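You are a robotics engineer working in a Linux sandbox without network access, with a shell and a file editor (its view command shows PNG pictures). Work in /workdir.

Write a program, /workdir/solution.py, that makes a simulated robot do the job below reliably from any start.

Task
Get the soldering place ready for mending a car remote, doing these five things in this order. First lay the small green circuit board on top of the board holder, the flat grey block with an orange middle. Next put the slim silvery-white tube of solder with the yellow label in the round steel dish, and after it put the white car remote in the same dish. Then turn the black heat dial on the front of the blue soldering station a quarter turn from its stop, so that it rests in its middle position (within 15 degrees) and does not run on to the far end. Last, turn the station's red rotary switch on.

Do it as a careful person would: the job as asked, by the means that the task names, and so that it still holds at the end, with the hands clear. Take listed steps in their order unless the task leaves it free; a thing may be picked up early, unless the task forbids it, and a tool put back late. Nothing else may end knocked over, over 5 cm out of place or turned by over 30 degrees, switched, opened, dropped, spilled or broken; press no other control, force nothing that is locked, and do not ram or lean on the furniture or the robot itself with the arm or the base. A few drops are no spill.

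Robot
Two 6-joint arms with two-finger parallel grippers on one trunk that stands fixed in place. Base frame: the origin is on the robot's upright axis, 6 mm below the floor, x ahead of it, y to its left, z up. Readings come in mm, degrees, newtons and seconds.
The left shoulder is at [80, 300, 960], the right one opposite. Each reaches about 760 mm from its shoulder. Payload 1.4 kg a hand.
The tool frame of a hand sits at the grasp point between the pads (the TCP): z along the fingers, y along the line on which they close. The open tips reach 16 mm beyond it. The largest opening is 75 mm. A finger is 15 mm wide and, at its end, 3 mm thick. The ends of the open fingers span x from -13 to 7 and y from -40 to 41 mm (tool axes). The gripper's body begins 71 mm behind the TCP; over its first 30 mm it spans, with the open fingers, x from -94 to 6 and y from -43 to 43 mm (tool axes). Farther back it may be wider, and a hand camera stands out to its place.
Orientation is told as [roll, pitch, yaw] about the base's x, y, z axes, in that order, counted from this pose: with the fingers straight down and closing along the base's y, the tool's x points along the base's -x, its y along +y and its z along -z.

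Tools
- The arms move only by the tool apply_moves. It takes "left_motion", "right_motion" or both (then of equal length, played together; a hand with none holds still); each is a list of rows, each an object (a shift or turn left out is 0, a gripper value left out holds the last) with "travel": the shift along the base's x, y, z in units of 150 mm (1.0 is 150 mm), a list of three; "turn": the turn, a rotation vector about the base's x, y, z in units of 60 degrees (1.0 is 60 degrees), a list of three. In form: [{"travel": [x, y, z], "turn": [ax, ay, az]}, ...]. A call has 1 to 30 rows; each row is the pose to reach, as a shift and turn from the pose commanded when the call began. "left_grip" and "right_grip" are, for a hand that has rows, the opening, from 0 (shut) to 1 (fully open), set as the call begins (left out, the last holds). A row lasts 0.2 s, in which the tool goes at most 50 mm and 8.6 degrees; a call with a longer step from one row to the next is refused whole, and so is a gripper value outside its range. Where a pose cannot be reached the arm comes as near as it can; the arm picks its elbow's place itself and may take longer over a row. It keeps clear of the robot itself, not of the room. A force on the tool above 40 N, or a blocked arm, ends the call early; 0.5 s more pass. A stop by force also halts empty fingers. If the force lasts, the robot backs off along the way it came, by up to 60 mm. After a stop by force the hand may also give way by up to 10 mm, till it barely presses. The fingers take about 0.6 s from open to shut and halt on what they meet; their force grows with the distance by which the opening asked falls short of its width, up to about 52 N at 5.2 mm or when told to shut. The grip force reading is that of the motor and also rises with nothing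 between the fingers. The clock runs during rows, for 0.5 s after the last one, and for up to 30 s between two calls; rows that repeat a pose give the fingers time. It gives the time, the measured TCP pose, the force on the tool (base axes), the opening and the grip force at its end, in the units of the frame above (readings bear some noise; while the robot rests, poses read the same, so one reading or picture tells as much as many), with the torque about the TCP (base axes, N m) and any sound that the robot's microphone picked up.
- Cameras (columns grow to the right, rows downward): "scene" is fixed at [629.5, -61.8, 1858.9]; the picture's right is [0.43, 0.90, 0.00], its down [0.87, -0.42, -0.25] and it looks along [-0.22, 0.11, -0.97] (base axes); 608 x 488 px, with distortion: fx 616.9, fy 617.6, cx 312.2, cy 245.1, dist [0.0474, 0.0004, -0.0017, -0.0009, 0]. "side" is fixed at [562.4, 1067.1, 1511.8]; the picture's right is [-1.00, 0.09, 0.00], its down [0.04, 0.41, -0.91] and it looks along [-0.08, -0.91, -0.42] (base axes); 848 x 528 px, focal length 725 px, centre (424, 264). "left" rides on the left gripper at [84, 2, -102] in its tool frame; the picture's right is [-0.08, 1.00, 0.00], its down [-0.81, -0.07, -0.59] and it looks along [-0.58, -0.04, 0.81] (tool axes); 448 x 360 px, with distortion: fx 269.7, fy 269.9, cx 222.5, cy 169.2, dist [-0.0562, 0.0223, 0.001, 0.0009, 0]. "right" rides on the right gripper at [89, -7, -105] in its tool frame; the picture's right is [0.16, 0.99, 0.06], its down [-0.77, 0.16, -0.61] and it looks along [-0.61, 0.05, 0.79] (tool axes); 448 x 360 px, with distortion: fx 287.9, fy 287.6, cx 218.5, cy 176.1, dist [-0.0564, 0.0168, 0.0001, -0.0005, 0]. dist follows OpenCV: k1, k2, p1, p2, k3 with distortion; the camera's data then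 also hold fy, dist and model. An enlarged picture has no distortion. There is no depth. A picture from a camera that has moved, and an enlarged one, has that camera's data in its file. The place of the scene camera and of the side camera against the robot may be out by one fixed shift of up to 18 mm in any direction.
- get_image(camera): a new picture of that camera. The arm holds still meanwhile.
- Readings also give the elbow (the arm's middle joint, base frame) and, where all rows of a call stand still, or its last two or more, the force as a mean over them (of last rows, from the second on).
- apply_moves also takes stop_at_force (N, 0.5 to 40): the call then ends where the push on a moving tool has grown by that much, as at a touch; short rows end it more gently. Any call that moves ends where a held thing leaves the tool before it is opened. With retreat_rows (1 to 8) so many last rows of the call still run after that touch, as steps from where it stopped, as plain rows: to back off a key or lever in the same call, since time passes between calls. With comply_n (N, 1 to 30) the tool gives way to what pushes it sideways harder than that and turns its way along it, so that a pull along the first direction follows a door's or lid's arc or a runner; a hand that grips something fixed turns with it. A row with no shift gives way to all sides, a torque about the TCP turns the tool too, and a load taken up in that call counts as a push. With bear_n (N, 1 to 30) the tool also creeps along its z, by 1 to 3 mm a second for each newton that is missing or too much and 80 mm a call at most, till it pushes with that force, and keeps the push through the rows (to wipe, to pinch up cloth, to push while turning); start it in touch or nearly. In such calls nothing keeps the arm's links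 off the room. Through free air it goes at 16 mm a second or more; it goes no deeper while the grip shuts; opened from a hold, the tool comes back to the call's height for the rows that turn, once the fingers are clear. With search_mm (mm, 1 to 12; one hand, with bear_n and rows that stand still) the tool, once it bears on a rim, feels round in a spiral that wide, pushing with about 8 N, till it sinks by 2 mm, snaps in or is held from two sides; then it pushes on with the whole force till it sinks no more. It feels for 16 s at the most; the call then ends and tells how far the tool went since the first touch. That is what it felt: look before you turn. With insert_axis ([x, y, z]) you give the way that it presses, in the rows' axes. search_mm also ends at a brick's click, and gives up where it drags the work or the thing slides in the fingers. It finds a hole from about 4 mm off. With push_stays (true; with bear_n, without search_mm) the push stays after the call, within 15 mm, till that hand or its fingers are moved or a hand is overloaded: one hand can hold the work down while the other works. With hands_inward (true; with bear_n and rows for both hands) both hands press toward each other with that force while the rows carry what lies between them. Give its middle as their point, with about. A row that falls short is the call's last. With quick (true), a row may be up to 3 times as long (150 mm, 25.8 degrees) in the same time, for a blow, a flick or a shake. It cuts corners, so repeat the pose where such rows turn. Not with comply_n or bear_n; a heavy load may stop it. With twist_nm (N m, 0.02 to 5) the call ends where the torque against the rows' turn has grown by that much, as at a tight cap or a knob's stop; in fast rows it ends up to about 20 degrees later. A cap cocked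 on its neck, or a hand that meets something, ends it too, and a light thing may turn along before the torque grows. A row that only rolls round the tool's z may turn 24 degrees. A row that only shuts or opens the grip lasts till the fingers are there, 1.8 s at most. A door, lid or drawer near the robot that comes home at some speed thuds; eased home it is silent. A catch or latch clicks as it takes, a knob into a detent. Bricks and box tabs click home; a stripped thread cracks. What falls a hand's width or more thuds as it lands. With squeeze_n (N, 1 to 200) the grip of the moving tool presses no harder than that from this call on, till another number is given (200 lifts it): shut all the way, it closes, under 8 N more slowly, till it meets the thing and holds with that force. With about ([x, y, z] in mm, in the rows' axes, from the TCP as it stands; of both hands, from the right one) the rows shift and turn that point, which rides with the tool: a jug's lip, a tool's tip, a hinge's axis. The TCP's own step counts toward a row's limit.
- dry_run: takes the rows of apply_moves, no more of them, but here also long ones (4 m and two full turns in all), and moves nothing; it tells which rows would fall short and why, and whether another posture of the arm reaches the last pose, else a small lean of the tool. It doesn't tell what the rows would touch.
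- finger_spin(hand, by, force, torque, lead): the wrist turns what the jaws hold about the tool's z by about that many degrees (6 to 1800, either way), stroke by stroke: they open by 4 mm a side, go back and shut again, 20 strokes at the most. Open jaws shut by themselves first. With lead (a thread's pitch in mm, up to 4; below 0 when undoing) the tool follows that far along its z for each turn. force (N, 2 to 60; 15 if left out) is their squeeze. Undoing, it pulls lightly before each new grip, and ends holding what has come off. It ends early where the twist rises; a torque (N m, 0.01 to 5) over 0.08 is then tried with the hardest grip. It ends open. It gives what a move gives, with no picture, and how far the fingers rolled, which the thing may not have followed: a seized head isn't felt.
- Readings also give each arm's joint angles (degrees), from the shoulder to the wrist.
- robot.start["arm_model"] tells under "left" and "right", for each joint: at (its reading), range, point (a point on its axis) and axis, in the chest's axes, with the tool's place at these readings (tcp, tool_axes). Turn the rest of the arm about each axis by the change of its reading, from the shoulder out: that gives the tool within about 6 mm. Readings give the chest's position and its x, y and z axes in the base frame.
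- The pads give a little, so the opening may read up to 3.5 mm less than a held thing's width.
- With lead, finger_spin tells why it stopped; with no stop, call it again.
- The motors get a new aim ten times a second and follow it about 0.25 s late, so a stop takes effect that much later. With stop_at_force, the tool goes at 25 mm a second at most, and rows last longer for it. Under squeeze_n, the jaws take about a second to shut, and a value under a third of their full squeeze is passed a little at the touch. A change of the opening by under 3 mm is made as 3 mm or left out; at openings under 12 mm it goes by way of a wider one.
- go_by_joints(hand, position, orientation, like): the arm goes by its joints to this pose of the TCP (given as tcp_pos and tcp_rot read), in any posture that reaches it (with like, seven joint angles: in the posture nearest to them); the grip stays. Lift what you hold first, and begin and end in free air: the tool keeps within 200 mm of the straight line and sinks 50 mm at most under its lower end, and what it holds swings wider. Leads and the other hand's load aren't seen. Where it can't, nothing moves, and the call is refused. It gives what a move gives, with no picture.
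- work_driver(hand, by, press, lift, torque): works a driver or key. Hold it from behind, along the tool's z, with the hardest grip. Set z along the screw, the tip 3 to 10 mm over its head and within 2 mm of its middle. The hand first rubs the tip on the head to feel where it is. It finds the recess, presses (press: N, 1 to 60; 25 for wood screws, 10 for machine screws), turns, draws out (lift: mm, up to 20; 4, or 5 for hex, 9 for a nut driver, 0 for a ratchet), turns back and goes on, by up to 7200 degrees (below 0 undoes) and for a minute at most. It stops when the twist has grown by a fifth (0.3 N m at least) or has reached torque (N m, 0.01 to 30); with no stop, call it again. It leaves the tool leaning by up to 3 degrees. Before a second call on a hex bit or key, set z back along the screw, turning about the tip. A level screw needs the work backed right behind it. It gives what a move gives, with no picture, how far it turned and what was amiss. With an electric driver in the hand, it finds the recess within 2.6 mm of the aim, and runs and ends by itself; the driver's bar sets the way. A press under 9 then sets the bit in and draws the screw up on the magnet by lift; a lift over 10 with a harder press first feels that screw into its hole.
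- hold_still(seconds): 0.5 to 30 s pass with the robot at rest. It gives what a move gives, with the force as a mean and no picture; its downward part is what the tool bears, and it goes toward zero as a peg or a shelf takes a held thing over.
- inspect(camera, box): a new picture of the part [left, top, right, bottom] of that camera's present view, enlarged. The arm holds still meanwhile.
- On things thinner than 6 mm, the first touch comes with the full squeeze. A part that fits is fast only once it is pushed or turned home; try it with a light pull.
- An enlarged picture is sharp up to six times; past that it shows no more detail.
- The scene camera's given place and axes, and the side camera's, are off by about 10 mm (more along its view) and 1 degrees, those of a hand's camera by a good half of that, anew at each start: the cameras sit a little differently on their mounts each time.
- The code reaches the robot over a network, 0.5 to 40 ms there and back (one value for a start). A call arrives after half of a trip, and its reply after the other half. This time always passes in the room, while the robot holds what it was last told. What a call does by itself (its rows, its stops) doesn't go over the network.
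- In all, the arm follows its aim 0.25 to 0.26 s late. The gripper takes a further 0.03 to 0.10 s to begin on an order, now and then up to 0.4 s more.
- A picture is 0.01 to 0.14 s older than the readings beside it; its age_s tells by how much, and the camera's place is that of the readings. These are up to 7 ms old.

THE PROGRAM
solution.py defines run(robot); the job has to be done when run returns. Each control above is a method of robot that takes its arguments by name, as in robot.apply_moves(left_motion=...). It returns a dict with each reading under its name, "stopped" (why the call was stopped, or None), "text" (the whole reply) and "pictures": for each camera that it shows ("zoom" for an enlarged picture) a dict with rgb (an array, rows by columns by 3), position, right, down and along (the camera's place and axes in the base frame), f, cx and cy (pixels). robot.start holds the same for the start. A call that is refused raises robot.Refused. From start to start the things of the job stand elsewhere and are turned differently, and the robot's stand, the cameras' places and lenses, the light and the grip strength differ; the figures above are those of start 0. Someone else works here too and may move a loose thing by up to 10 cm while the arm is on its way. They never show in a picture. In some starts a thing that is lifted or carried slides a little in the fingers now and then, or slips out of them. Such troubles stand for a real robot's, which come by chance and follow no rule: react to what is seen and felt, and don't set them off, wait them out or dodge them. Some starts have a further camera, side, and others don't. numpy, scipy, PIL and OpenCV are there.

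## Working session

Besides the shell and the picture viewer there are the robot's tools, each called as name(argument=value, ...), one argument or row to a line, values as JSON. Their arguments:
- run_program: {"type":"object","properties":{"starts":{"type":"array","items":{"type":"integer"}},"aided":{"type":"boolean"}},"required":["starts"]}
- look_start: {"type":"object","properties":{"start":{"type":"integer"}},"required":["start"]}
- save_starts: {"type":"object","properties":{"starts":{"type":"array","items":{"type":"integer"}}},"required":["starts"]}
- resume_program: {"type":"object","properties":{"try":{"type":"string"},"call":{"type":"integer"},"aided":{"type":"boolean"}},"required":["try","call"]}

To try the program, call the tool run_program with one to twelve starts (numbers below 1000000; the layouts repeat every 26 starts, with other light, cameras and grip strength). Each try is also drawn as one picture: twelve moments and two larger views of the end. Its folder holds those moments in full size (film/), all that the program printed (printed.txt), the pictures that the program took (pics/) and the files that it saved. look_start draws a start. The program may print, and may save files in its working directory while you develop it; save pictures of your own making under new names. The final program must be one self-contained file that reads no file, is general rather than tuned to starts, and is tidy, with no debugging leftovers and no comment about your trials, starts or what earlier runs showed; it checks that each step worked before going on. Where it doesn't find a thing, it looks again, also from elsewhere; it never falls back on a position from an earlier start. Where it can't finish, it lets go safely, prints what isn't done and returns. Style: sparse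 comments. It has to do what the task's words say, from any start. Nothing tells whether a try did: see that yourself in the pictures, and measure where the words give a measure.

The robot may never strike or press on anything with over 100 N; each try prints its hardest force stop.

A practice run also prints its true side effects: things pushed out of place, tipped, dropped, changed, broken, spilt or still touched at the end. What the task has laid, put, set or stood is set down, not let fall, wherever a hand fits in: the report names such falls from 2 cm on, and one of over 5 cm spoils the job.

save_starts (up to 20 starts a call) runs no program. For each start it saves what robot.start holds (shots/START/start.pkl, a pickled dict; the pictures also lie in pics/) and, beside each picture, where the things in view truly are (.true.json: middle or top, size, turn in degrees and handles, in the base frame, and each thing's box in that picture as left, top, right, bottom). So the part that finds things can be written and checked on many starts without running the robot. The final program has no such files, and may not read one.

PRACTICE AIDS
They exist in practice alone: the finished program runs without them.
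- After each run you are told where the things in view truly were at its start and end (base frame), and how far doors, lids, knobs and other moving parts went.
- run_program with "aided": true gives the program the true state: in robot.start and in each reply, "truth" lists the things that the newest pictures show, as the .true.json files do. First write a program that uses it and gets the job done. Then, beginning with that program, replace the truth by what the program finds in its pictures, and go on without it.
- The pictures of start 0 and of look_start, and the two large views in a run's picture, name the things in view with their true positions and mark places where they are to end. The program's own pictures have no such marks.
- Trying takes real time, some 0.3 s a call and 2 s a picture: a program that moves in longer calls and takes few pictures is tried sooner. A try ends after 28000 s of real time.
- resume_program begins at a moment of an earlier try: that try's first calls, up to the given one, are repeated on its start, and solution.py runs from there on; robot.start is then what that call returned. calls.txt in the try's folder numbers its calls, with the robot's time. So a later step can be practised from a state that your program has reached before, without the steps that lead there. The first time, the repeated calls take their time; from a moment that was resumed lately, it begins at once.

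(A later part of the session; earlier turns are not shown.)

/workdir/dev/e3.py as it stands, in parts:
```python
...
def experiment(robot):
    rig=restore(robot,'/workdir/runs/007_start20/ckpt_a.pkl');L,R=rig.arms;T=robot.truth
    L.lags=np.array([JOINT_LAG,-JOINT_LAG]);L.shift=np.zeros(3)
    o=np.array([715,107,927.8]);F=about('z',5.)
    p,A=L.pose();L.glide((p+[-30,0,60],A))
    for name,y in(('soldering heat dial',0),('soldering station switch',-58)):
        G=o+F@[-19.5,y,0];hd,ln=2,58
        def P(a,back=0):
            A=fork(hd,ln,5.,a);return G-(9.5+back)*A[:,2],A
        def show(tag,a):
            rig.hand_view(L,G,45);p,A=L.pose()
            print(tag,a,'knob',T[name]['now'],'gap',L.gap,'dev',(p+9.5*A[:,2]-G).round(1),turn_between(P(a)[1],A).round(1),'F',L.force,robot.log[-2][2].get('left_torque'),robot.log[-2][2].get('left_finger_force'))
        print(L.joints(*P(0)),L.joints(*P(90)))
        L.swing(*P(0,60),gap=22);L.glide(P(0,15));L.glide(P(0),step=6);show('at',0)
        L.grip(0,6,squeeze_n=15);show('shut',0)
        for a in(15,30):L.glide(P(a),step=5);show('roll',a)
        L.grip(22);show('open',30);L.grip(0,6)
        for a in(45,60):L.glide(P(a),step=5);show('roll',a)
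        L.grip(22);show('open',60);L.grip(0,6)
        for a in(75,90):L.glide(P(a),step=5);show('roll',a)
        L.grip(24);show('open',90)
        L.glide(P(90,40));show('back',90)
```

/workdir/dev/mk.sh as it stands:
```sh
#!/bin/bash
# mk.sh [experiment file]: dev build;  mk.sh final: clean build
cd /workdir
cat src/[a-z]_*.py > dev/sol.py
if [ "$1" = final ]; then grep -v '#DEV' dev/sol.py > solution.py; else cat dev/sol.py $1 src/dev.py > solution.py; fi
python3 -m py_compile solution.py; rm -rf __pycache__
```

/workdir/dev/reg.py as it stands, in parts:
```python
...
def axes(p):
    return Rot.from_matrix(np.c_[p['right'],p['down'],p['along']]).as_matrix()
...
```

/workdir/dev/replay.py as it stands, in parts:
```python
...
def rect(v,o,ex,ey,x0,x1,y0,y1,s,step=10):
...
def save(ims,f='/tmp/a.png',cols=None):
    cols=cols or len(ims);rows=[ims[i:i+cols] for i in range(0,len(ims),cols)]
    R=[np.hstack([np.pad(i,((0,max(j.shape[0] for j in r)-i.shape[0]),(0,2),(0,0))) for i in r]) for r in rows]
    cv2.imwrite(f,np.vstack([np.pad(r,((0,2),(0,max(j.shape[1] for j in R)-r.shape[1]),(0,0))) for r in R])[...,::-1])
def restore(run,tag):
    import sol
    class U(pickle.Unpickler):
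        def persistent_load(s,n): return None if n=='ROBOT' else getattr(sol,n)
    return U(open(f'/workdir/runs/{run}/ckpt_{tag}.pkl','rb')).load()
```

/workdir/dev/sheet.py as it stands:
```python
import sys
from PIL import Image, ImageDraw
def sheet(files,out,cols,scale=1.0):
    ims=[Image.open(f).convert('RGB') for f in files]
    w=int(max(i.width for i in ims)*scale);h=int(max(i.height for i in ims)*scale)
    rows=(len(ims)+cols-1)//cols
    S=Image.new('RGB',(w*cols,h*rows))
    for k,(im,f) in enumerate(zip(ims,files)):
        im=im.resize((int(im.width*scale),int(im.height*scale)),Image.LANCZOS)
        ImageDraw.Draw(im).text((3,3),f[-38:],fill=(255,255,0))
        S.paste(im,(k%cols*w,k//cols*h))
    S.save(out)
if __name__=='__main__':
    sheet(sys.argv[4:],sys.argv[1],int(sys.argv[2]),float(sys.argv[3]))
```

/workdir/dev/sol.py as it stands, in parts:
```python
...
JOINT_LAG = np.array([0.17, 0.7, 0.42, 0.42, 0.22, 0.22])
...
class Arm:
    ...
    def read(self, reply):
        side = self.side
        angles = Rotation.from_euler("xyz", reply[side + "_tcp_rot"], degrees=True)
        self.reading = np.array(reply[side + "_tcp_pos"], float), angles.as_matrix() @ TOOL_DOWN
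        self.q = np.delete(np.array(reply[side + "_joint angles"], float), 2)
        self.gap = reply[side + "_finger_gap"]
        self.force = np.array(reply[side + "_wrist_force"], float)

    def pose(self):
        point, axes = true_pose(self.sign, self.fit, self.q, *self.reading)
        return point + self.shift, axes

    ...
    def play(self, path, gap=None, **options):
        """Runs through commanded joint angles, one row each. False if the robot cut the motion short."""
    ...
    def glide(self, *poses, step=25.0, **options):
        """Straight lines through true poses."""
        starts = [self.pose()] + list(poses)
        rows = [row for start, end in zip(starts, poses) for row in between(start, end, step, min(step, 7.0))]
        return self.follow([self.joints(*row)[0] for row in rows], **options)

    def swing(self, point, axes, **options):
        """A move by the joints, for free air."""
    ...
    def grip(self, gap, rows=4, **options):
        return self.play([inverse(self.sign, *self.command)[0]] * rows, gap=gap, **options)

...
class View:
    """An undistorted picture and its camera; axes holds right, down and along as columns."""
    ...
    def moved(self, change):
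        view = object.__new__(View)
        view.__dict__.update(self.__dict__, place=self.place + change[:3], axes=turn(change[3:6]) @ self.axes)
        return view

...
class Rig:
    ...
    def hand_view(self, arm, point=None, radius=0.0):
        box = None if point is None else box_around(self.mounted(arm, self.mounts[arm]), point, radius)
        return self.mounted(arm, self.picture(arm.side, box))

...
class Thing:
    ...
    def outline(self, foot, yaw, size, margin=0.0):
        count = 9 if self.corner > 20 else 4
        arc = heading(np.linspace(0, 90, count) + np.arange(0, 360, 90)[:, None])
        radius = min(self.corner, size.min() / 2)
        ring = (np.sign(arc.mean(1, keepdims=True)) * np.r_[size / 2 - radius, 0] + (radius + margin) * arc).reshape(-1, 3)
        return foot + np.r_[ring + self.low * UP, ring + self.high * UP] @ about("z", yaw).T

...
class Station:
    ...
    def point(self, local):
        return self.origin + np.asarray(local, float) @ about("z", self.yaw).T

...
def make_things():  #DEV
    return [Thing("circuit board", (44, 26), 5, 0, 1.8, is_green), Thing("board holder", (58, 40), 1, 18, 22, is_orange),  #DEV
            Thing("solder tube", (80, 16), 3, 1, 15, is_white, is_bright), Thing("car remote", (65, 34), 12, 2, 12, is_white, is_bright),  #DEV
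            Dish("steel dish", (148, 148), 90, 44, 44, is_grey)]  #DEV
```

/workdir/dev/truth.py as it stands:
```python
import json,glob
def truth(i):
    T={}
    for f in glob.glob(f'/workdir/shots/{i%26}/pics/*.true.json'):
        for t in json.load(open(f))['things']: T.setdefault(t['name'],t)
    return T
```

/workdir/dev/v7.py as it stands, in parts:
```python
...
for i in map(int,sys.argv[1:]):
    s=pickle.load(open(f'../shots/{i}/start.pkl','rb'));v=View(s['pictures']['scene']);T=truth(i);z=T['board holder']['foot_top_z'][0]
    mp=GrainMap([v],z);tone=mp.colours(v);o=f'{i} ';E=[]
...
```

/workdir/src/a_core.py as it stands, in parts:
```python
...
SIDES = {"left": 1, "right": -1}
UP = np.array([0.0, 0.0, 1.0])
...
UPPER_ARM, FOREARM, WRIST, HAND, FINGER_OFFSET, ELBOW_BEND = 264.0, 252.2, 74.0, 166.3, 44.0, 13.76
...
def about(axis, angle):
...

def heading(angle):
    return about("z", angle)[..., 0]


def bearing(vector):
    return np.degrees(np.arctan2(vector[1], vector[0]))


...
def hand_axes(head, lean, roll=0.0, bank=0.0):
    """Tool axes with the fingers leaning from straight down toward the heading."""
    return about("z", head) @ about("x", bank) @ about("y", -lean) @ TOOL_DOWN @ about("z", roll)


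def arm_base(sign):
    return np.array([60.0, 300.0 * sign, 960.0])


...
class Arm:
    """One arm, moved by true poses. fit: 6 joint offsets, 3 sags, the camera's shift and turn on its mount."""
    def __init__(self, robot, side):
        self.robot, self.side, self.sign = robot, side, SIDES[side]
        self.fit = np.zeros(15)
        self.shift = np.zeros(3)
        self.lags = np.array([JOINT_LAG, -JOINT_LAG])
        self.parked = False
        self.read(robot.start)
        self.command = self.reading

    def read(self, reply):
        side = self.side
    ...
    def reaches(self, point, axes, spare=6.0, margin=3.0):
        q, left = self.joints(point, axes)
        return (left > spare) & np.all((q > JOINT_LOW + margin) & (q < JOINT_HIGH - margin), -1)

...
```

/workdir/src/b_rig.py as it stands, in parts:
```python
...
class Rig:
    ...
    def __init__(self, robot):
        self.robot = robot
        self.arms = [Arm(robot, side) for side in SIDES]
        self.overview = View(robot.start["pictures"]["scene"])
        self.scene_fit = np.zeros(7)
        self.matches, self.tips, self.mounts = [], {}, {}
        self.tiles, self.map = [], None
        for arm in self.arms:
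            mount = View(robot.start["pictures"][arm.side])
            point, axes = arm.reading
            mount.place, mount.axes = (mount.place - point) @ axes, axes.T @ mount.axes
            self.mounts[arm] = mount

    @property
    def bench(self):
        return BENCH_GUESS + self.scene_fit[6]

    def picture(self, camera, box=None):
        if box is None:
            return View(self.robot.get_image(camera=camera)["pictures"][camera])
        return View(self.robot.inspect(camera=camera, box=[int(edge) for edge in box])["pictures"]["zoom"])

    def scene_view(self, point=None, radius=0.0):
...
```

View /tmp/a.png

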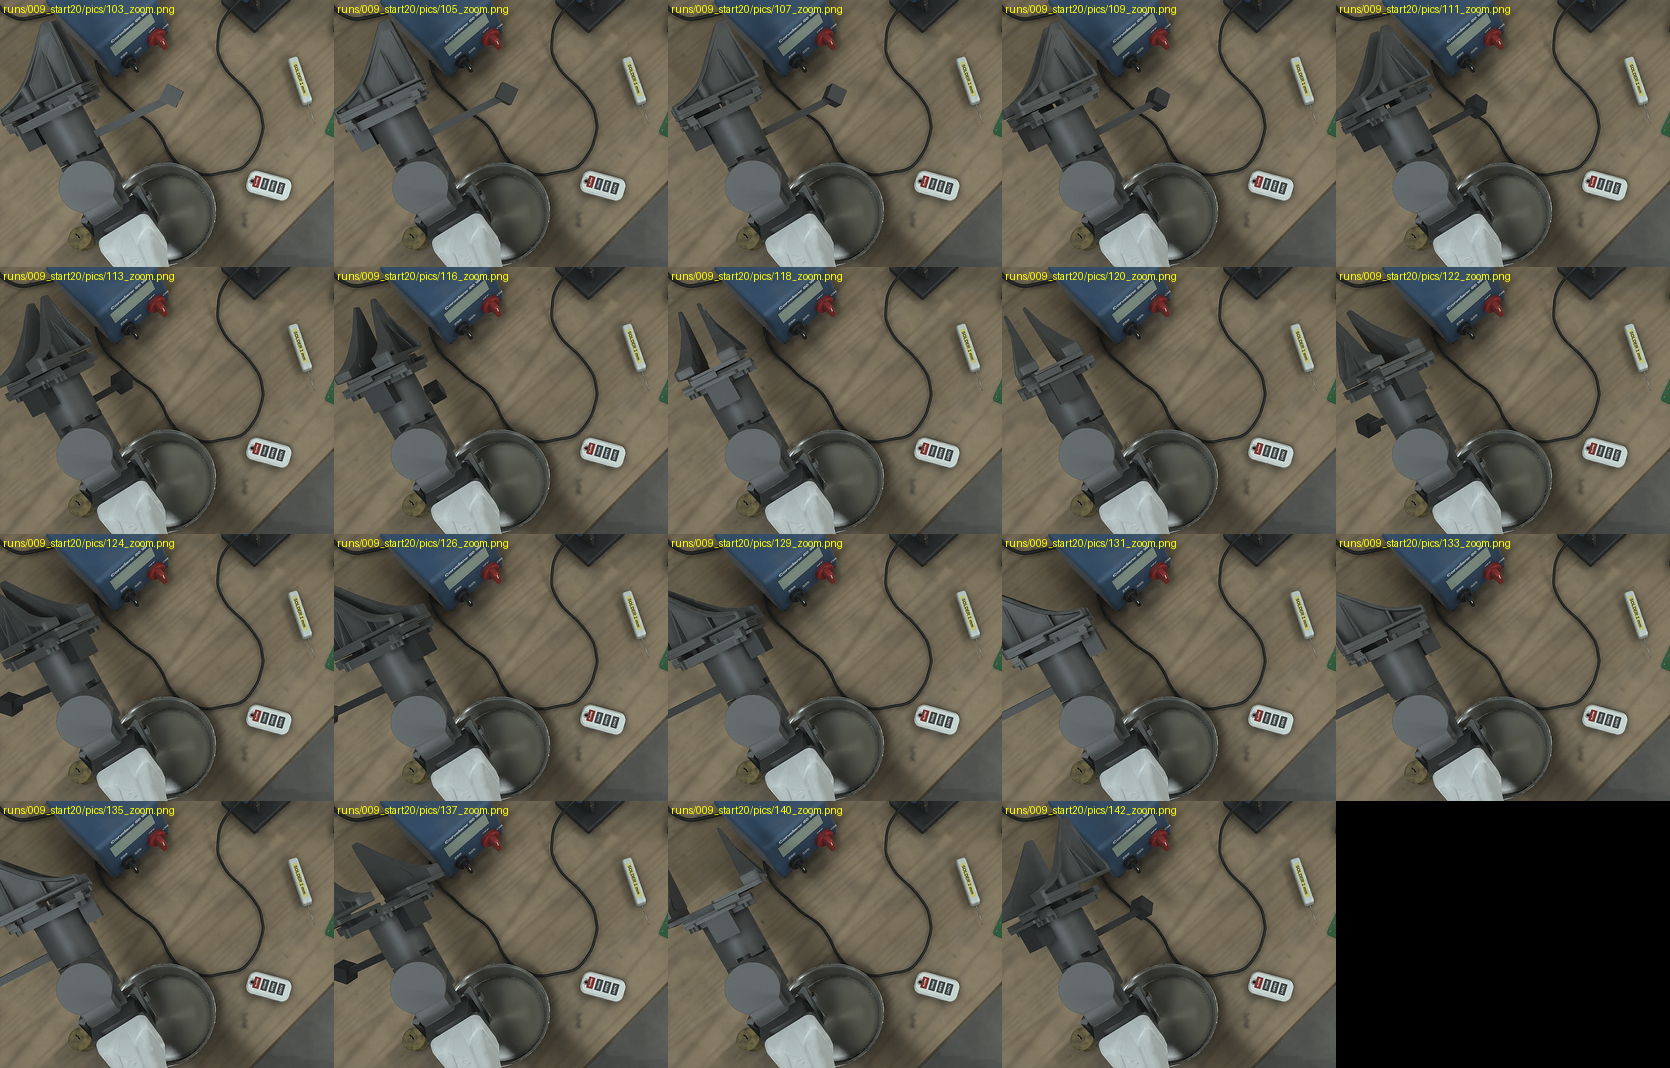

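```bash
cd /workdir/dev && cat > v10.py <<'E'
from replay import *
import replay
rig=restore('007_start20','a')
log=pickle.load(open('../runs/009_start20/log.pkl','rb'));L=rig.arms[0];L.shift=np.zeros(3);V=[]
for n,kw,o in log:
    if 'left_tcp_pos' in o: L.read(o)
    if n=='inspect': v=View(o['pictures']['zoom']).moved(rig.scene_fit);v.pose=L.pose();V.append(v)
ims=[]
for k in (1,7,17,4,10,3):
    v=V[k];p,A=v.pose;o=p-44*A[:,0];d=o-90*A[:,2]-v.place;ex=np.cross(d,A[:,2]);ex/=np.linalg.norm(ex);print(ex@A)
    ims.append(rect(v,o,ex,-A[:,2],-80,170,-30,290,2,20))
save(ims,cols=3)
E
python3 v10.py
```

```text
[0.99 0.15 0.  ]
[ 0.16 -0.99  0.  ]
[ 0.15 -0.99  0.  ]
[ 0.81 -0.59  0.  ]
[-0.59 -0.81 -0.  ]
[ 0.93 -0.36  0.  ]
```

View /tmp/a.png

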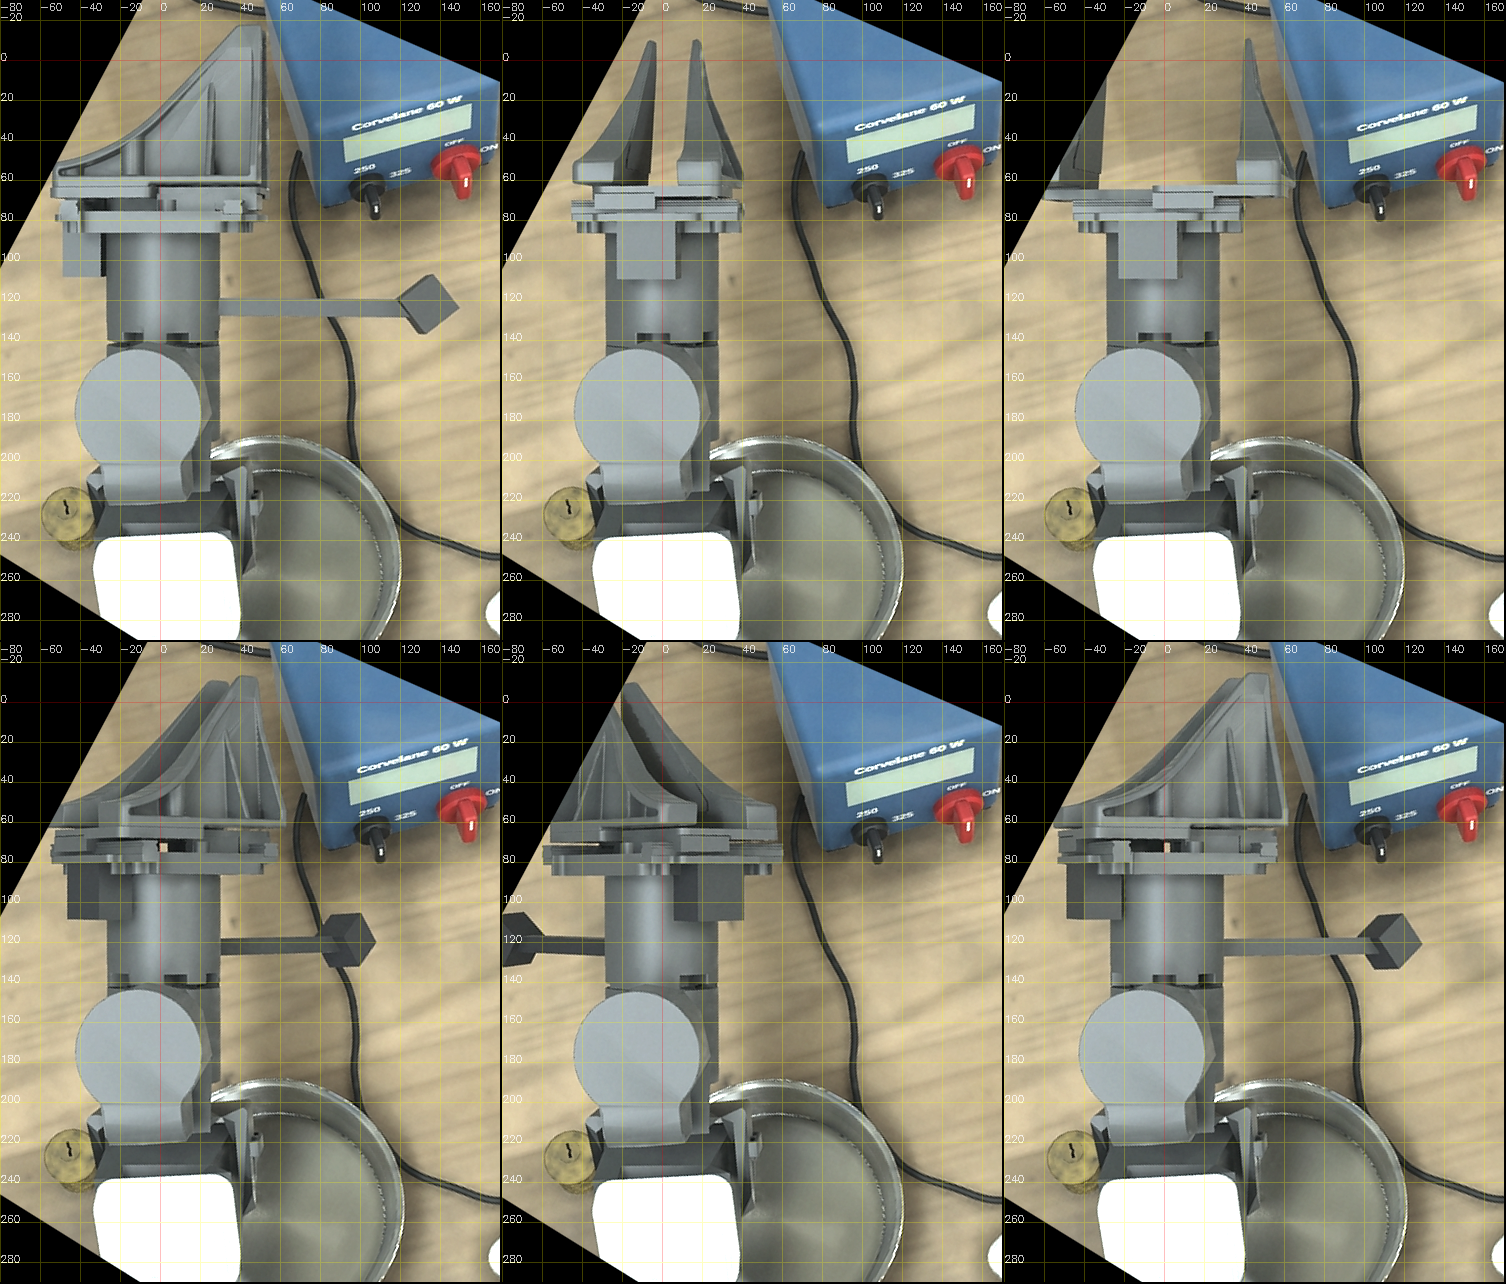

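```bash
cd /workdir && cat > src/d_room.py <<'E'
# ---------------------------------------------------------------- clearance

def finger_balls(gap):
    """Balls (x, y, z, radius in tool axes) that cover both fingers."""
    slices = [(14, -5, 4, 1.7, 3), (8, -9.5, 4, 2.3, 3), (0, -16, 3.5, 3, 4), (-9, -22, 3, 4, 4), (-19, -30, 2, 5.2, 4),
              (-32, -42, 0, 7.5, 4), (-50, -84, -4, 11, 6)]
    return np.array([[x, side * (gap / 2 + radius), z, radius] for z, low, high, radius, count in slices
                     for x in np.linspace(low, high, count) for side in (-1, 1)])


def body_balls(mount):
    """Balls that cover the gripper's plate, its motors and the camera on its rod."""
    camera = mount.place - 17 * mount.axes[:, 2]
    balls = [[x, y, -73, 10] for x in np.linspace(-87, -1, 5) for y in np.linspace(-34, 34, 4)]
    balls += [[-FINGER_OFFSET, 0, z, 30] for z in (-100, -125, -150, -175)] + [[-80, 0, -96, 16]]
    return np.array(balls + [[x, camera[1], camera[2], 7] for x in np.linspace(0, camera[0] - 20, 6)] + [[*camera, 16.5]])


def hand_balls(arm, point, axes, gap):
    """Middles and radii of the balls that cover fingers, hand and wrist at one or many poses."""
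    balls = np.r_[finger_balls(gap), body_balls(arm.mount)]
    middles = point[..., None, :] + balls[:, :3] @ np.swapaxes(axes, -1, -2)
    wrist = point - FINGER_OFFSET * axes[..., 0] - HAND * axes[..., 2]
    across = unit(np.cross(UP, wrist - arm_base(arm.sign)))
    outer = unit(np.cross(axes[..., 2], across))
    housing = wrist - WRIST * np.cross(across, outer)
    joints = np.stack([wrist + 35 * outer, wrist + 65 * outer, housing], -2)
    return np.concatenate([middles, joints], -2), np.r_[balls[:, 3], 35, 37, 42]


class Room:
    """What stands on the bench, as named upright blocks: a map of distances to the ground plan, and a top."""

    CELL = 2.0
    CORNER, SHAPE = np.array([100.0, -760.0]), (450, 760)

    def __init__(self, bench):
        self.bench, self.blocks = bench, {}

    def draw(self, outline):
        mask = np.zeros(self.SHAPE, np.uint8)
        cells = np.round(8 * (outline[:, 1::-1] - self.CORNER[::-1]) / self.CELL).astype(np.int32)
        return cv2.fillConvexPoly(mask, cv2.convexHull(cells), 1, shift=3) > 0

    def put(self, name, mask, height):
        outside, inside = (cv2.distanceTransform(part.astype(np.uint8), cv2.DIST_L2, 5) for part in (~mask, mask))
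        self.blocks[name] = self.CELL * (np.minimum(outside, 1e3) - inside), self.bench + height

    def lookup(self, image, points):
        cells = np.clip(np.round((points[..., :2] - self.CORNER) / self.CELL).astype(int), 0, np.array(self.SHAPE) - 1)
        return image[cells[..., 0], cells[..., 1]]

    def distance(self, points, without=()):
        nearest = np.full(points.shape[:-1], 1e3) if "bench" in without else points[..., 2] - self.bench
        cells = self.lookup(np.arange(np.prod(self.SHAPE)).reshape(self.SHAPE), points)
        for name, (distances, top) in self.blocks.items():
            if name not in without:
                aside, above = distances.ravel()[cells], points[..., 2] - top
                nearest = np.minimum(nearest, np.where((aside > 0) & (above > 0), np.hypot(aside, above),
                                                       np.maximum(aside, above)))
        return nearest

    def clearance(self, arm, point, axes, gap, touching=()):
        """The hand's least distance from the room; the fingers may meet the blocks named in touching."""
        middles, radii = hand_balls(arm, point, axes, gap)
        fine = radii < 6
        return np.minimum((self.distance(middles[..., fine, :], touching) - radii[fine]).min(-1),
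                          (self.distance(middles[..., ~fine, :]) - radii[~fine]).min(-1))


E
python3 - <<'E'
s=open('/workdir/src/a_core.py').read()
s=s.replace('def heading(angle)','''def unit(vectors):
    return vectors / np.linalg.norm(vectors, axis=-1, keepdims=True)


def heading(angle)''')
s=s.replace('''        self.command = self.reading

    def read''','''        self.command = point, axes = self.reading
        self.mount = View(robot.start["pictures"][side])
        self.mount.place, self.mount.axes = (self.mount.place - point) @ axes, axes.T @ self.mount.axes

    def read''')
open('/workdir/src/a_core.py','w').write(s)
s=open('/workdir/src/b_rig.py').read()
a=s.index("        for arm in self.arms:\n            mount = View");b=s.index("\n    @property")
s=s[:a]+s[b:]
s=s.replace("self.mounts[arm]","arm.mount").replace("self.matches, self.tips, self.mounts = [], {}, {}","self.matches, self.tips = [], {}")
open('/workdir/src/b_rig.py','w').write(s)
E
dev/mk.sh dev/e4.py; cd dev; cat > k2.py <<'E'
from replay import *
from truth import truth
import sys
class Rb: pass
def setup(i):
    r=Rb();r.start=pickle.load(open(f'../shots/{i}/start.pkl','rb'));T=truth(i);z=T['board holder']['foot_top_z'][0]
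    arms=[Arm(r,s) for s in SIDES];room=Room(z)
    for n,t in T.items():
        if 'size' in t and 'lead' not in n and 'cord' not in n and n!='soldering station':
            c=np.array(t['centre']);sz=np.array(t['size'])
            if 'dish' in n: ring=heading(np.arange(0,360,10.));room.put(n,room.draw(c+75*ring)&~room.draw(c+62*ring),t['foot_top_z'][1]-z)
            else: room.put(n,room.draw(c+np.array([[a,b,0] for a in(-.5,.5) for b in(-.5,.5)])*sz@about('z',t['yaw']).T),t['foot_top_z'][1]-z)
    d=T['soldering heat dial'];yaw=bearing(d['axis']);F=about('z',yaw);o=np.array(d['pivot'])+F[:,0]*2
    room.put('station',room.draw(o+np.array([[a,b,0] for a in(0,120) for b in(-88,30)])@F.T),110)
    return arms,room,o,yaw,T
if __name__=='__main__':
  for i in range(26):
    arms,room,o,yaw,T=setup(i);F=about('z',yaw)
    H,Ln=[x.ravel() for x in np.meshgrid(np.arange(-45,46,5.)+yaw,np.arange(44,86,1.))]
    for y in(0,-58):
        G=o+F@[-19.5,y,0];out=[]
        for arm in arms:
            s=''
            for roll in range(-110,111,10):
                A=hand_axes(H,Ln,roll+0*H);p=G-9.5*A[...,2];off=np.degrees(np.arccos(A[...,2]@F[:,0]))
                ok=arm.reaches(p,A,1.5,2)&(off<50)
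                if ok.any(): c=room.clearance(arm,p[ok],A[ok],22,('station',));g=c>4
                s+=' ' if not ok.any() else '.' if not g.any() else str(int(off[ok][g].min()//10))
                if roll in(-10,0): s+='|'
            out.append(s)
        print(f'{i:2d}',y and 's' or 'd',' || '.join(out),G.round())
E
python3 k2.py
```

```text
 0 d 2211112233.|.|..432211122 || ..4.....   | |   ........ [734.  95. 936.]
 0 s 32111122...|.|...22111122 || 422........|.|.....211123 [734.  37. 936.]
 1 d ..443322333|3|33222111122 ||            | |            [692. 175. 924.]
 1 s 42221222333|3|33222232122 || .33........|.|.....2..22. [696. 117. 924.]
 2 d 221112.....|.|...32111123 || 4322223....|.|.....111123 [747.  12. 927.]
 2 s .2111......|.|.....11112. || 32111123...|.|...22111123 [741. -46. 927.]
 3 d .....433333|3|33222111123 ||            | |            [701. 169. 929.]
 3 s ...43222333|3|33222221122 || .32........|.|.........2. [705. 111. 929.]
 4 d ...........|.|........... || ...........|.|.....333334 [723.  25. 934.]
 4 s ...........|.|....21111.. || ....4.2233.|.|...32222223 [721. -33. 934.]
 5 d 22111222333|3|33221111122 || 321111234..|.|....2211123 [689.  50. 922.]
 5 s 32111222333|3|33221111122 || 22111112233|3|33332211123 [683.  -8. 922.]
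 6 d 321111223..|.|..322111122 || 32111123...|.|....2211123 [717.  20. 923.]
 6 s 3211122....|.|...32111123 || 2211112233.|.|..332211123 [714. -38. 923.]
 7 d ..11.......|.|.....1122.. ||            | |            [790.  45. 925.]
 7 s ...        | |        ... || ...........| |.......11.. [784. -13. 925.]
 8 d 221112223..|.|..433211122 || .322224....|.|......3322. [725.  65. 931.]
 8 s 32111222...|.|..321111122 || 32111123...|.|....2211124 [720.   8. 931.]
 9 d ...........|.|........... || ......     | |     ...... [774.  29. 921.]
 9 s ......     | |     ...... || .44........|.|........22. [772. -29. 921.]
10 d ...........|.|........... ||            | |            [791. 245. 938.]
10 s ...........|.|....2211223 ||            | |            [795. 187. 938.]
11 d 44333333333|3|33222222344 || ...........|.|......233.. [690. 136. 933.]
11 s 44333323333|3|33221111122 || .......2...|.|.....211123 [694.  78. 933.]
12 d 3212112....|.|...3344.... || ...........|.|...33333344 [724.  -8. 926.]
12 s .43.33.....|.|........... || ...43333333|4|.3322112223 [721. -66. 926.]
13 d ..443322333|3|33221111122 ||            | |            [709. 177. 930.]
13 s 42321222333|3|33222222122 || ..3........|.|........... [713. 119. 930.]
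14 d 443333333..|.|.33334444.. || ......44...|.|....2222234 [711.  49. 935.]
14 s 4443322....|.|...4111112. || ...332223..|.|...22211123 [711.  -9. 935.]
15 d ..11.......|.|......222.. ||            | |            [797.  54. 936.]
15 s            | |            ||            | |            [792.  -3. 936.]
16 d 32111122...|.|...32111123 ||            | |            [772. 117. 927.]
16 s 321111.....|.|.....211124 ||            | |            [778.  59. 927.]
17 d ...........|3|3322222112. ||            | |         .. [724. 127. 935.]
17 s ..44322233.|.|43322211122 || 444443.....|.|.....222123 [718.  69. 935.]
18 d ...........|.|.32221221.. ||            | |            [760. 219. 931.]
18 s ....3222...|.|..322221122 ||            | |            [765. 162. 931.]
19 d .2111......|.|.....11222. ||            | |            [794.  82. 938.]
19 s ....       | |       .... ||            | |            [797.  24. 938.]
20 d 32111122333|3|33222111122 || 4211112....|.|.....211123 [697. 105. 928.]
20 s 32111122333|3|33222111122 || 321111123..|.|....2211123 [702.  48. 928.]
21 d ...........|.|...2221112. ||            | |            [763. 112. 921.]
21 s .....1.....|.|....4332123 ||            | |            [767.  54. 921.]
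22 d ...43222333|3|33222211122 || .....      | |      ..... [687. 174. 923.]
22 s .2111122333|3|33221111122 || 423........|.|.....111123 [694. 116. 923.]
23 d ..........4|3|33233.222.. ||            | |            [725. 170. 930.]
23 s ....332333.|4|33222111122 || .....      | |      ..... [729. 112. 930.]
24 d 3211122233.|.|44332111122 || 221111134..|.|...32221123 [701.  32. 937.]
24 s 32111222...|.|..322111233 || 22111112333|.|.3322211123 [704. -26. 937.]
25 d 33221222333|3|33343322122 || 3333323....|.|......32123 [684.  97. 923.]
25 s 32111222333|3|33221111122 || 3211112234.|.|..332221123 [681.  39. 923.]
```

```bash
cd /workdir && cat > dev/e5.py <<'E'
def fork(head,lean,yaw,ang):
    F=about('z',yaw)@about('x',ang);R=hand_axes(head,lean,ang);z=R[:,2]
    n,u=F[:,1],F[:,2]
    y1=n-z*(z@n);y2=np.cross(u,z);y=y1/np.linalg.norm(y1)+y2/np.linalg.norm(y2);y/=np.linalg.norm(y)
    return np.c_[np.cross(y,z),y,z]
def experiment(robot):
    rig=restore(robot,'/workdir/runs/007_start20/ckpt_a.pkl');L,R=rig.arms;T=robot.truth
    for a in rig.arms: a.mount=rig.mounts[a]
    L.lags=np.array([JOINT_LAG,-JOINT_LAG]);L.shift=np.zeros(3)
    p,A=L.pose();L.glide((p+[-30,0,60],A));rig.hand_view(L)
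    def relax(): L.play([L.joints(*L.pose())[0]])
    for name in('soldering heat dial','soldering station switch'):
      for a0,a1,l0,l1 in [(30,90,62,62),(40,100,65,61),(50,105,69,62),(60,98,74,68),(-105,-45,62,67),(-90,-35,65,63)]:
        yaw=bearing(T[name]['axis']);G=np.array(T[name]['pivot'])+about('z',yaw)@[-19,0,0]
        def P(a,hd,ln,back=0):
            A=fork(hd,ln,yaw,a);return G-(9.5+back)*A[:,2],A
        def show(tag):
            rig.hand_view(L,G,45);p,A=L.pose()
            print('  ',tag,'knob',T[name]['now'],'gap',L.gap,'dev',(p+9.5*A[:,2]-G).round(0),end=';')
        print(name[-6:],a0,a1,T[name]['pivot'])
        wide=34 if 'dial' in name else 41
        L.swing(*P(a0,-12,l0,45),gap=wide);L.glide(P(a0,-12,l0,12));L.glide(P(a0,-12,l0),step=6);relax()
        L.grip(0,6,squeeze_n=25);show('shut')
        L.glide(*[P(a0+(a1-a0)*t,-12,l0+(l1-l0)*t) for t in np.linspace(0,1,7)[1:]],step=6);show('roll')
        relax();L.grip(wide);L.glide(P(a1,-12,l1,45));show('open');print()
        if T[name]['now']>30:
            L.swing(*P(90,-8,60,45),gap=26);L.glide(P(90,-8,60,12));L.glide(P(90,-8,60),step=6);relax();L.grip(0,6,squeeze_n=15)
            L.glide(*[P(a,-8,60) for a in range(80,19,-10)],step=6);relax();L.grip(30);L.glide(P(20,-8,60,45))
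    # pull
    name='soldering heat dial';G=np.array(T[name]['pivot'])+about('z',yaw)@[-19,0,0]
    L.swing(*P(85,-15,72,45),gap=34);L.glide(P(85,-15,72,12));L.glide(P(85,-15,72),step=6);relax();L.grip(0,6,squeeze_n=30);show('pullgrip');print()
    for k in range(6):
        G=G-10*heading(-15);L.glide(P(85,-15,72),step=5);show('pull');print(T[name]['pivot'],T[name]['axis'],L.force)
    for k in range(5):
        G=G+10*heading(-15);L.glide(P(85,-15,72),step=5);show('push');print(T[name]['pivot'],T[name]['axis'],L.force)
E
dev/mk.sh dev/e5.py
```

```text
(no output)
```

resume_program(
  try="007_start20",
  call=66,
  aided=true,
)

```text
start 20: the program ran to its end; ended at 344 s after 198 calls; force stops 0; side effects: key dish was pushed out of place; solder station dial is still touched; picture: runs/010_start20/film.png
truly, at the start (base frame, mm): remote circuit board middle [429.0, -81.0, 899.0], turned 115.0 degrees; board holder middle [534.0, -244.0, 908.0], turned 37.0 degrees; solder dispenser middle [503.0, -75.0, 906.0], turned 157.0 degrees; steel parts dish middle [456.0, 198.0, 919.0], turned -87.0 degrees; car remote middle [421.0, 64.0, 905.0], turned -146.0 degrees; soldering heat dial middle [705.0, 106.0, 928.0], turned to 0.0 degrees (shut 0.0, open 180.0); soldering station switch middle [710.0, 48.0, 928.0], turned to 0.0 degrees (shut 0.0, open 90.0); grimy lock cylinder middle [440.0, 424.0, 914.0], turned 36.0 degrees; service bench pliers drawer middle [569.0, -329.0, 787.0], slid to 0.0 (shut 0.0, open 320.0); grimy lock cylinder middle [532.0, 321.0, 914.0], turned 97.0 degrees; service bench drivers drawer middle [500.0, 413.0, 787.0], slid to 0.0 (shut 0.0, open 320.0); ultrasonic cleaner lid middle [582.0, 599.0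, 1052.0], turned to -0.0 degrees (shut 0.0, open 95.0); iron rest middle [680.0, -166.0, 927.0], turned -85.0 degrees; soldering iron middle [681.0, -181.0, 947.0], turned -85.0 degrees
truly, at the end (base frame, mm): remote circuit board middle [429.0, -81.0, 899.0], turned 115.0 degrees; board holder middle [534.0, -244.0, 908.0], turned 37.0 degrees; solder dispenser middle [503.0, -77.0, 906.0], turned 159.0 degrees; steel parts dish middle [520.0, 254.0, 919.0], turned -61.0 degrees; car remote middle [421.0, 64.0, 905.0], turned -146.0 degrees; soldering heat dial middle [719.0, 79.0, 928.0], turned to 90.6 degrees (shut 0.0, open 180.0); soldering station switch middle [734.0, 23.0, 928.0], turned to 0.0 degrees (shut 0.0, open 90.0); soldering station middle [793.0, 70.0, 953.0], turned -75.0 degrees; soldering iron lead middle [591.0, 63.0, 905.0]; soldering iron middle [681.0, -181.0, 947.0], turned -85.0 degrees; iron rest middle [680.0, -166.0, 927.0], turned -85.0 degrees; soldering station cord middle [931.0, 186.0, 918.0]; grimy lock cylinder middle [530.0, 341.0, 914.0], turned 74.0 degrees; soldering station plug middle [1004.0, 226.0, 1028.0], turned -85.0 degrees; shell one drawer middle [942.0, 120.0, 1239.0], slid to 0.0 (shut 0.0, open 110.0); shell two drawer middle [951.0, 20.0, 1239.0], slid to 0.0 (shut 0.0, open 110.0)
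truly, parts that move: soldering heat dial turns from 0 (shut) to 180 (open) degrees: 0 at the start, 0 to 102.3 on the way, 90.6 at the end; soldering station switch turns from 0 (shut) to 90 (open) degrees: 0 at the start, 0 to 42.8 on the way, 0 at the end; service bench pliers drawer slides from 0 (shut) to 320 (open) mm: 0 at the start, 0 to 0 on the way, 0 at the end; service bench drivers drawer slides from 0 (shut) to 320 (open) mm: 0 at the start, 0 to 0 on the way, 0 at the end; ultrasonic cleaner lid turns from 0 (shut) to 95 (open) degrees: -0 at the start, -0 to -0 on the way, -0 at the end; shell one drawer slides from 0 (shut) to 110 (open) mm: 0 at the start, 0 to 0 on the way, 0 at the end; shell two drawer slides from 0 (shut) to 110 (open) mm: 0 at the start, 0 to 0 on the way, 0 at the end; shell three drawer slides from 0 (shut) to 110 (open) mm: 0 at the start, 0 to 0 on the way, 0 at the end
```

```bash
cd /workdir && grep -v '^$' runs/010_start20/printed.txt | cut -c1-250
```

```text
t dial 30 90 [714.0, 107.0, 928.0]
  !! 7 apply_moves stopped in row 1 (left hand): the held thing left the tool; the commanded pose is now the measured one []
   shut knob 0.9 gap 0.0 dev [-14.  12.  -7.];   roll knob -0.0 gap 0.0 dev [ -5.  11. -10.];   open knob 0.7 gap 34.0 dev [-36.   7.  22.];
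t dial 40 100 [726.0, 102.0, 928.0]
  !! 21 apply_moves stopped in row 1 (left hand): the held thing left the tool; the commanded pose is now the measured one []
   shut knob -0.0 gap 0.0 dev [-10.  10.  -5.];   roll knob 1.1 gap 0.0 dev [-1. 13.  3.];   open knob 1.3 gap 34.0 dev [-39.   9.  21.];
t dial 50 105 [727.0, 101.0, 928.0]
   shut knob 4.8 gap 0.0 dev [-6.  5. 13.];   roll knob 1.5 gap 0.0 dev [ 4. -1. 15.];   open knob 1.1 gap 34.0 dev [-39.   9.  16.];
t dial 60 98 [730.0, 101.0, 928.0]
   shut knob 40.5 gap 11.2 dev [-3. -5.  9.];  !! 47 apply_moves None ['heard: click']
   roll knob 102.3 gap 8.4 dev [-4. -9. -2.];   open knob 88.8 gap 34.4 dev [-41.   7.  14.];
  !! 60 apply_moves None ['heard: click']
t dial -105 -45 [730.0, 101.0, 928.0]
   shut knob -0.0 gap 29.7 dev [ 1. -1.  2.];   roll knob 37.5 gap 23.9 dev [ -1. -14.  12.];  !! 72 apply_moves None ['heard: click']
   open knob 0.0 gap 34.2 dev [-39.   1.  27.];
t dial -90 -35 [731.0, 88.0, 928.0]
   shut knob 0.0 gap 28.8 dev [-0.  0.  1.];   roll knob 53.0 gap 23.9 dev [-3.  0. -2.];  !! 83 apply_moves None ['heard: click']
   open knob 90.0 gap 34.0 dev [-41.   6.  15.];
  !! 91 apply_moves stopped in row 7 (left hand): the held thing left the tool; the commanded pose is now the measured one []
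switch 30 90 [743.0, 31.0, 928.0]
  !! 101 apply_moves stopped in row 1 (left hand): the held thing left the tool; the commanded pose is now the measured one []
   shut knob 0.4 gap 0.0 dev [-12.   7. -20.];   roll knob 0.1 gap 0.0 dev [-3. 13. -9.];   open knob 1.5 gap 41.2 dev [-38.   9.  21.];
switch 40 100 [749.0, 27.0, 928.0]
   shut knob 2.4 gap 19.3 dev [ 3. -1. 17.];  !! 115 apply_moves stopped in row 4 (left hand): the held thing left the tool; the commanded pose is now the measured one []
   roll knob 0.0 gap 0.0 dev [  1. -11.  17.];   open knob 0.0 gap 41.4 dev [-39.   9.  18.];
switch 50 105 [749.0, 27.0, 928.0]
   shut knob 5.3 gap 22.3 dev [ 1. -1. 12.];  !! 127 apply_moves stopped in row 6 (left hand): the held thing left the tool; the commanded pose is now the measured one []
   roll knob 0.3 gap 0.0 dev [ -2. -10.  11.];   open knob 0.0 gap 41.4 dev [-38.  12.  19.];
switch 60 98 [749.0, 27.0, 928.0]
   shut knob 1.7 gap 0.0 dev [-7.  2. 17.];   roll knob 1.8 gap 0.0 dev [ 3. -1. 18.];   open knob 1.4 gap 41.3 dev [-41.  12.  14.];
switch -105 -45 [755.0, 24.0, 928.0]
   shut knob 2.1 gap 0.0 dev [ -3. -11.  19.];   roll knob 1.7 gap 0.0 dev [ -7. -10.   8.];   open knob 0.7 gap 41.4 dev [-39.  10.  16.];
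switch -90 -35 [756.0, 24.0, 928.0]
   shut knob 0.8 gap 37.0 dev [-1. -0.  2.];   roll knob 42.8 gap 33.0 dev [-3. -1. -3.];  !! 168 apply_moves None ['heard: click']
   open knob 0.0 gap 41.2 dev [-38.   8.  27.];
   pullgrip knob 91.3 gap 19.5 dev [0. 1. 4.];
  !! 177 apply_moves stopped in row 4 (left hand): the held thing left the tool; the commanded pose is now the measured one []
   pull knob 91.0 gap 8.7 dev [ 2. -2.  1.];[737.0, 79.0, 928.0] [0.95, 0.32, 0.0] [ 1.6  0.7 -0.3]
   pull knob 90.0 gap 8.5 dev [ 5. -2.  2.];[732.0, 81.0, 928.0] [0.95, 0.3, 0.0] [13.  -3.   0.4]
   pull knob 89.3 gap 8.3 dev [ 6. -0.  3.];[724.0, 85.0, 928.0] [0.96, 0.27, 0.0] [19.2 -4.9  0.7]
   pull knob 89.1 gap 7.8 dev [6. 0. 2.];[716.0, 88.0, 928.0] [0.97, 0.25, 0.0] [11.5 -3.  -0.3]
   pull knob 88.6 gap 7.7 dev [7. 0. 3.];[706.0, 90.0, 928.0] [0.97, 0.23, 0.0] [12.6 -1.7 -0.8]
   pull knob 88.6 gap 7.6 dev [8. 0. 3.];[698.0, 93.0, 928.0] [0.98, 0.22, 0.0] [15.3 -3.4 -0.1]
   push knob 89.3 gap 7.4 dev [-1.  2.  1.];[698.0, 93.0, 928.0] [0.98, 0.22, 0.0] [-4.8  2.   2.5]
   push knob 89.6 gap 7.4 dev [-6.  6.  1.];[701.0, 91.0, 928.0] [0.97, 0.23, 0.0] [-14.3   5.7   3.2]
   push knob 90.0 gap 7.6 dev [-8.  5.  1.];[709.0, 88.0, 928.0] [0.97, 0.24, 0.0] [-13.9   2.9   5. ]
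   push knob 90.1 gap 7.4 dev [-8.  5.  1.];[719.0, 85.0, 928.0] [0.97, 0.24, 0.0] [-18.5   4.3   4.3]
   push knob 90.6 gap 7.4 dev [-8.  4.  0.];[728.0, 81.0, 928.0] [0.97, 0.26, 0.0] [-15.7   3.6   2.6]
cpu 1
```

```bash
cd /workdir && python3 dev/sheet.py /tmp/a.png 6 .6 $(ls runs/010_start20/pics/*zoom.png | tail -48 | head -36 | awk 'NR%3!=0')
```

```text
(no output)
```

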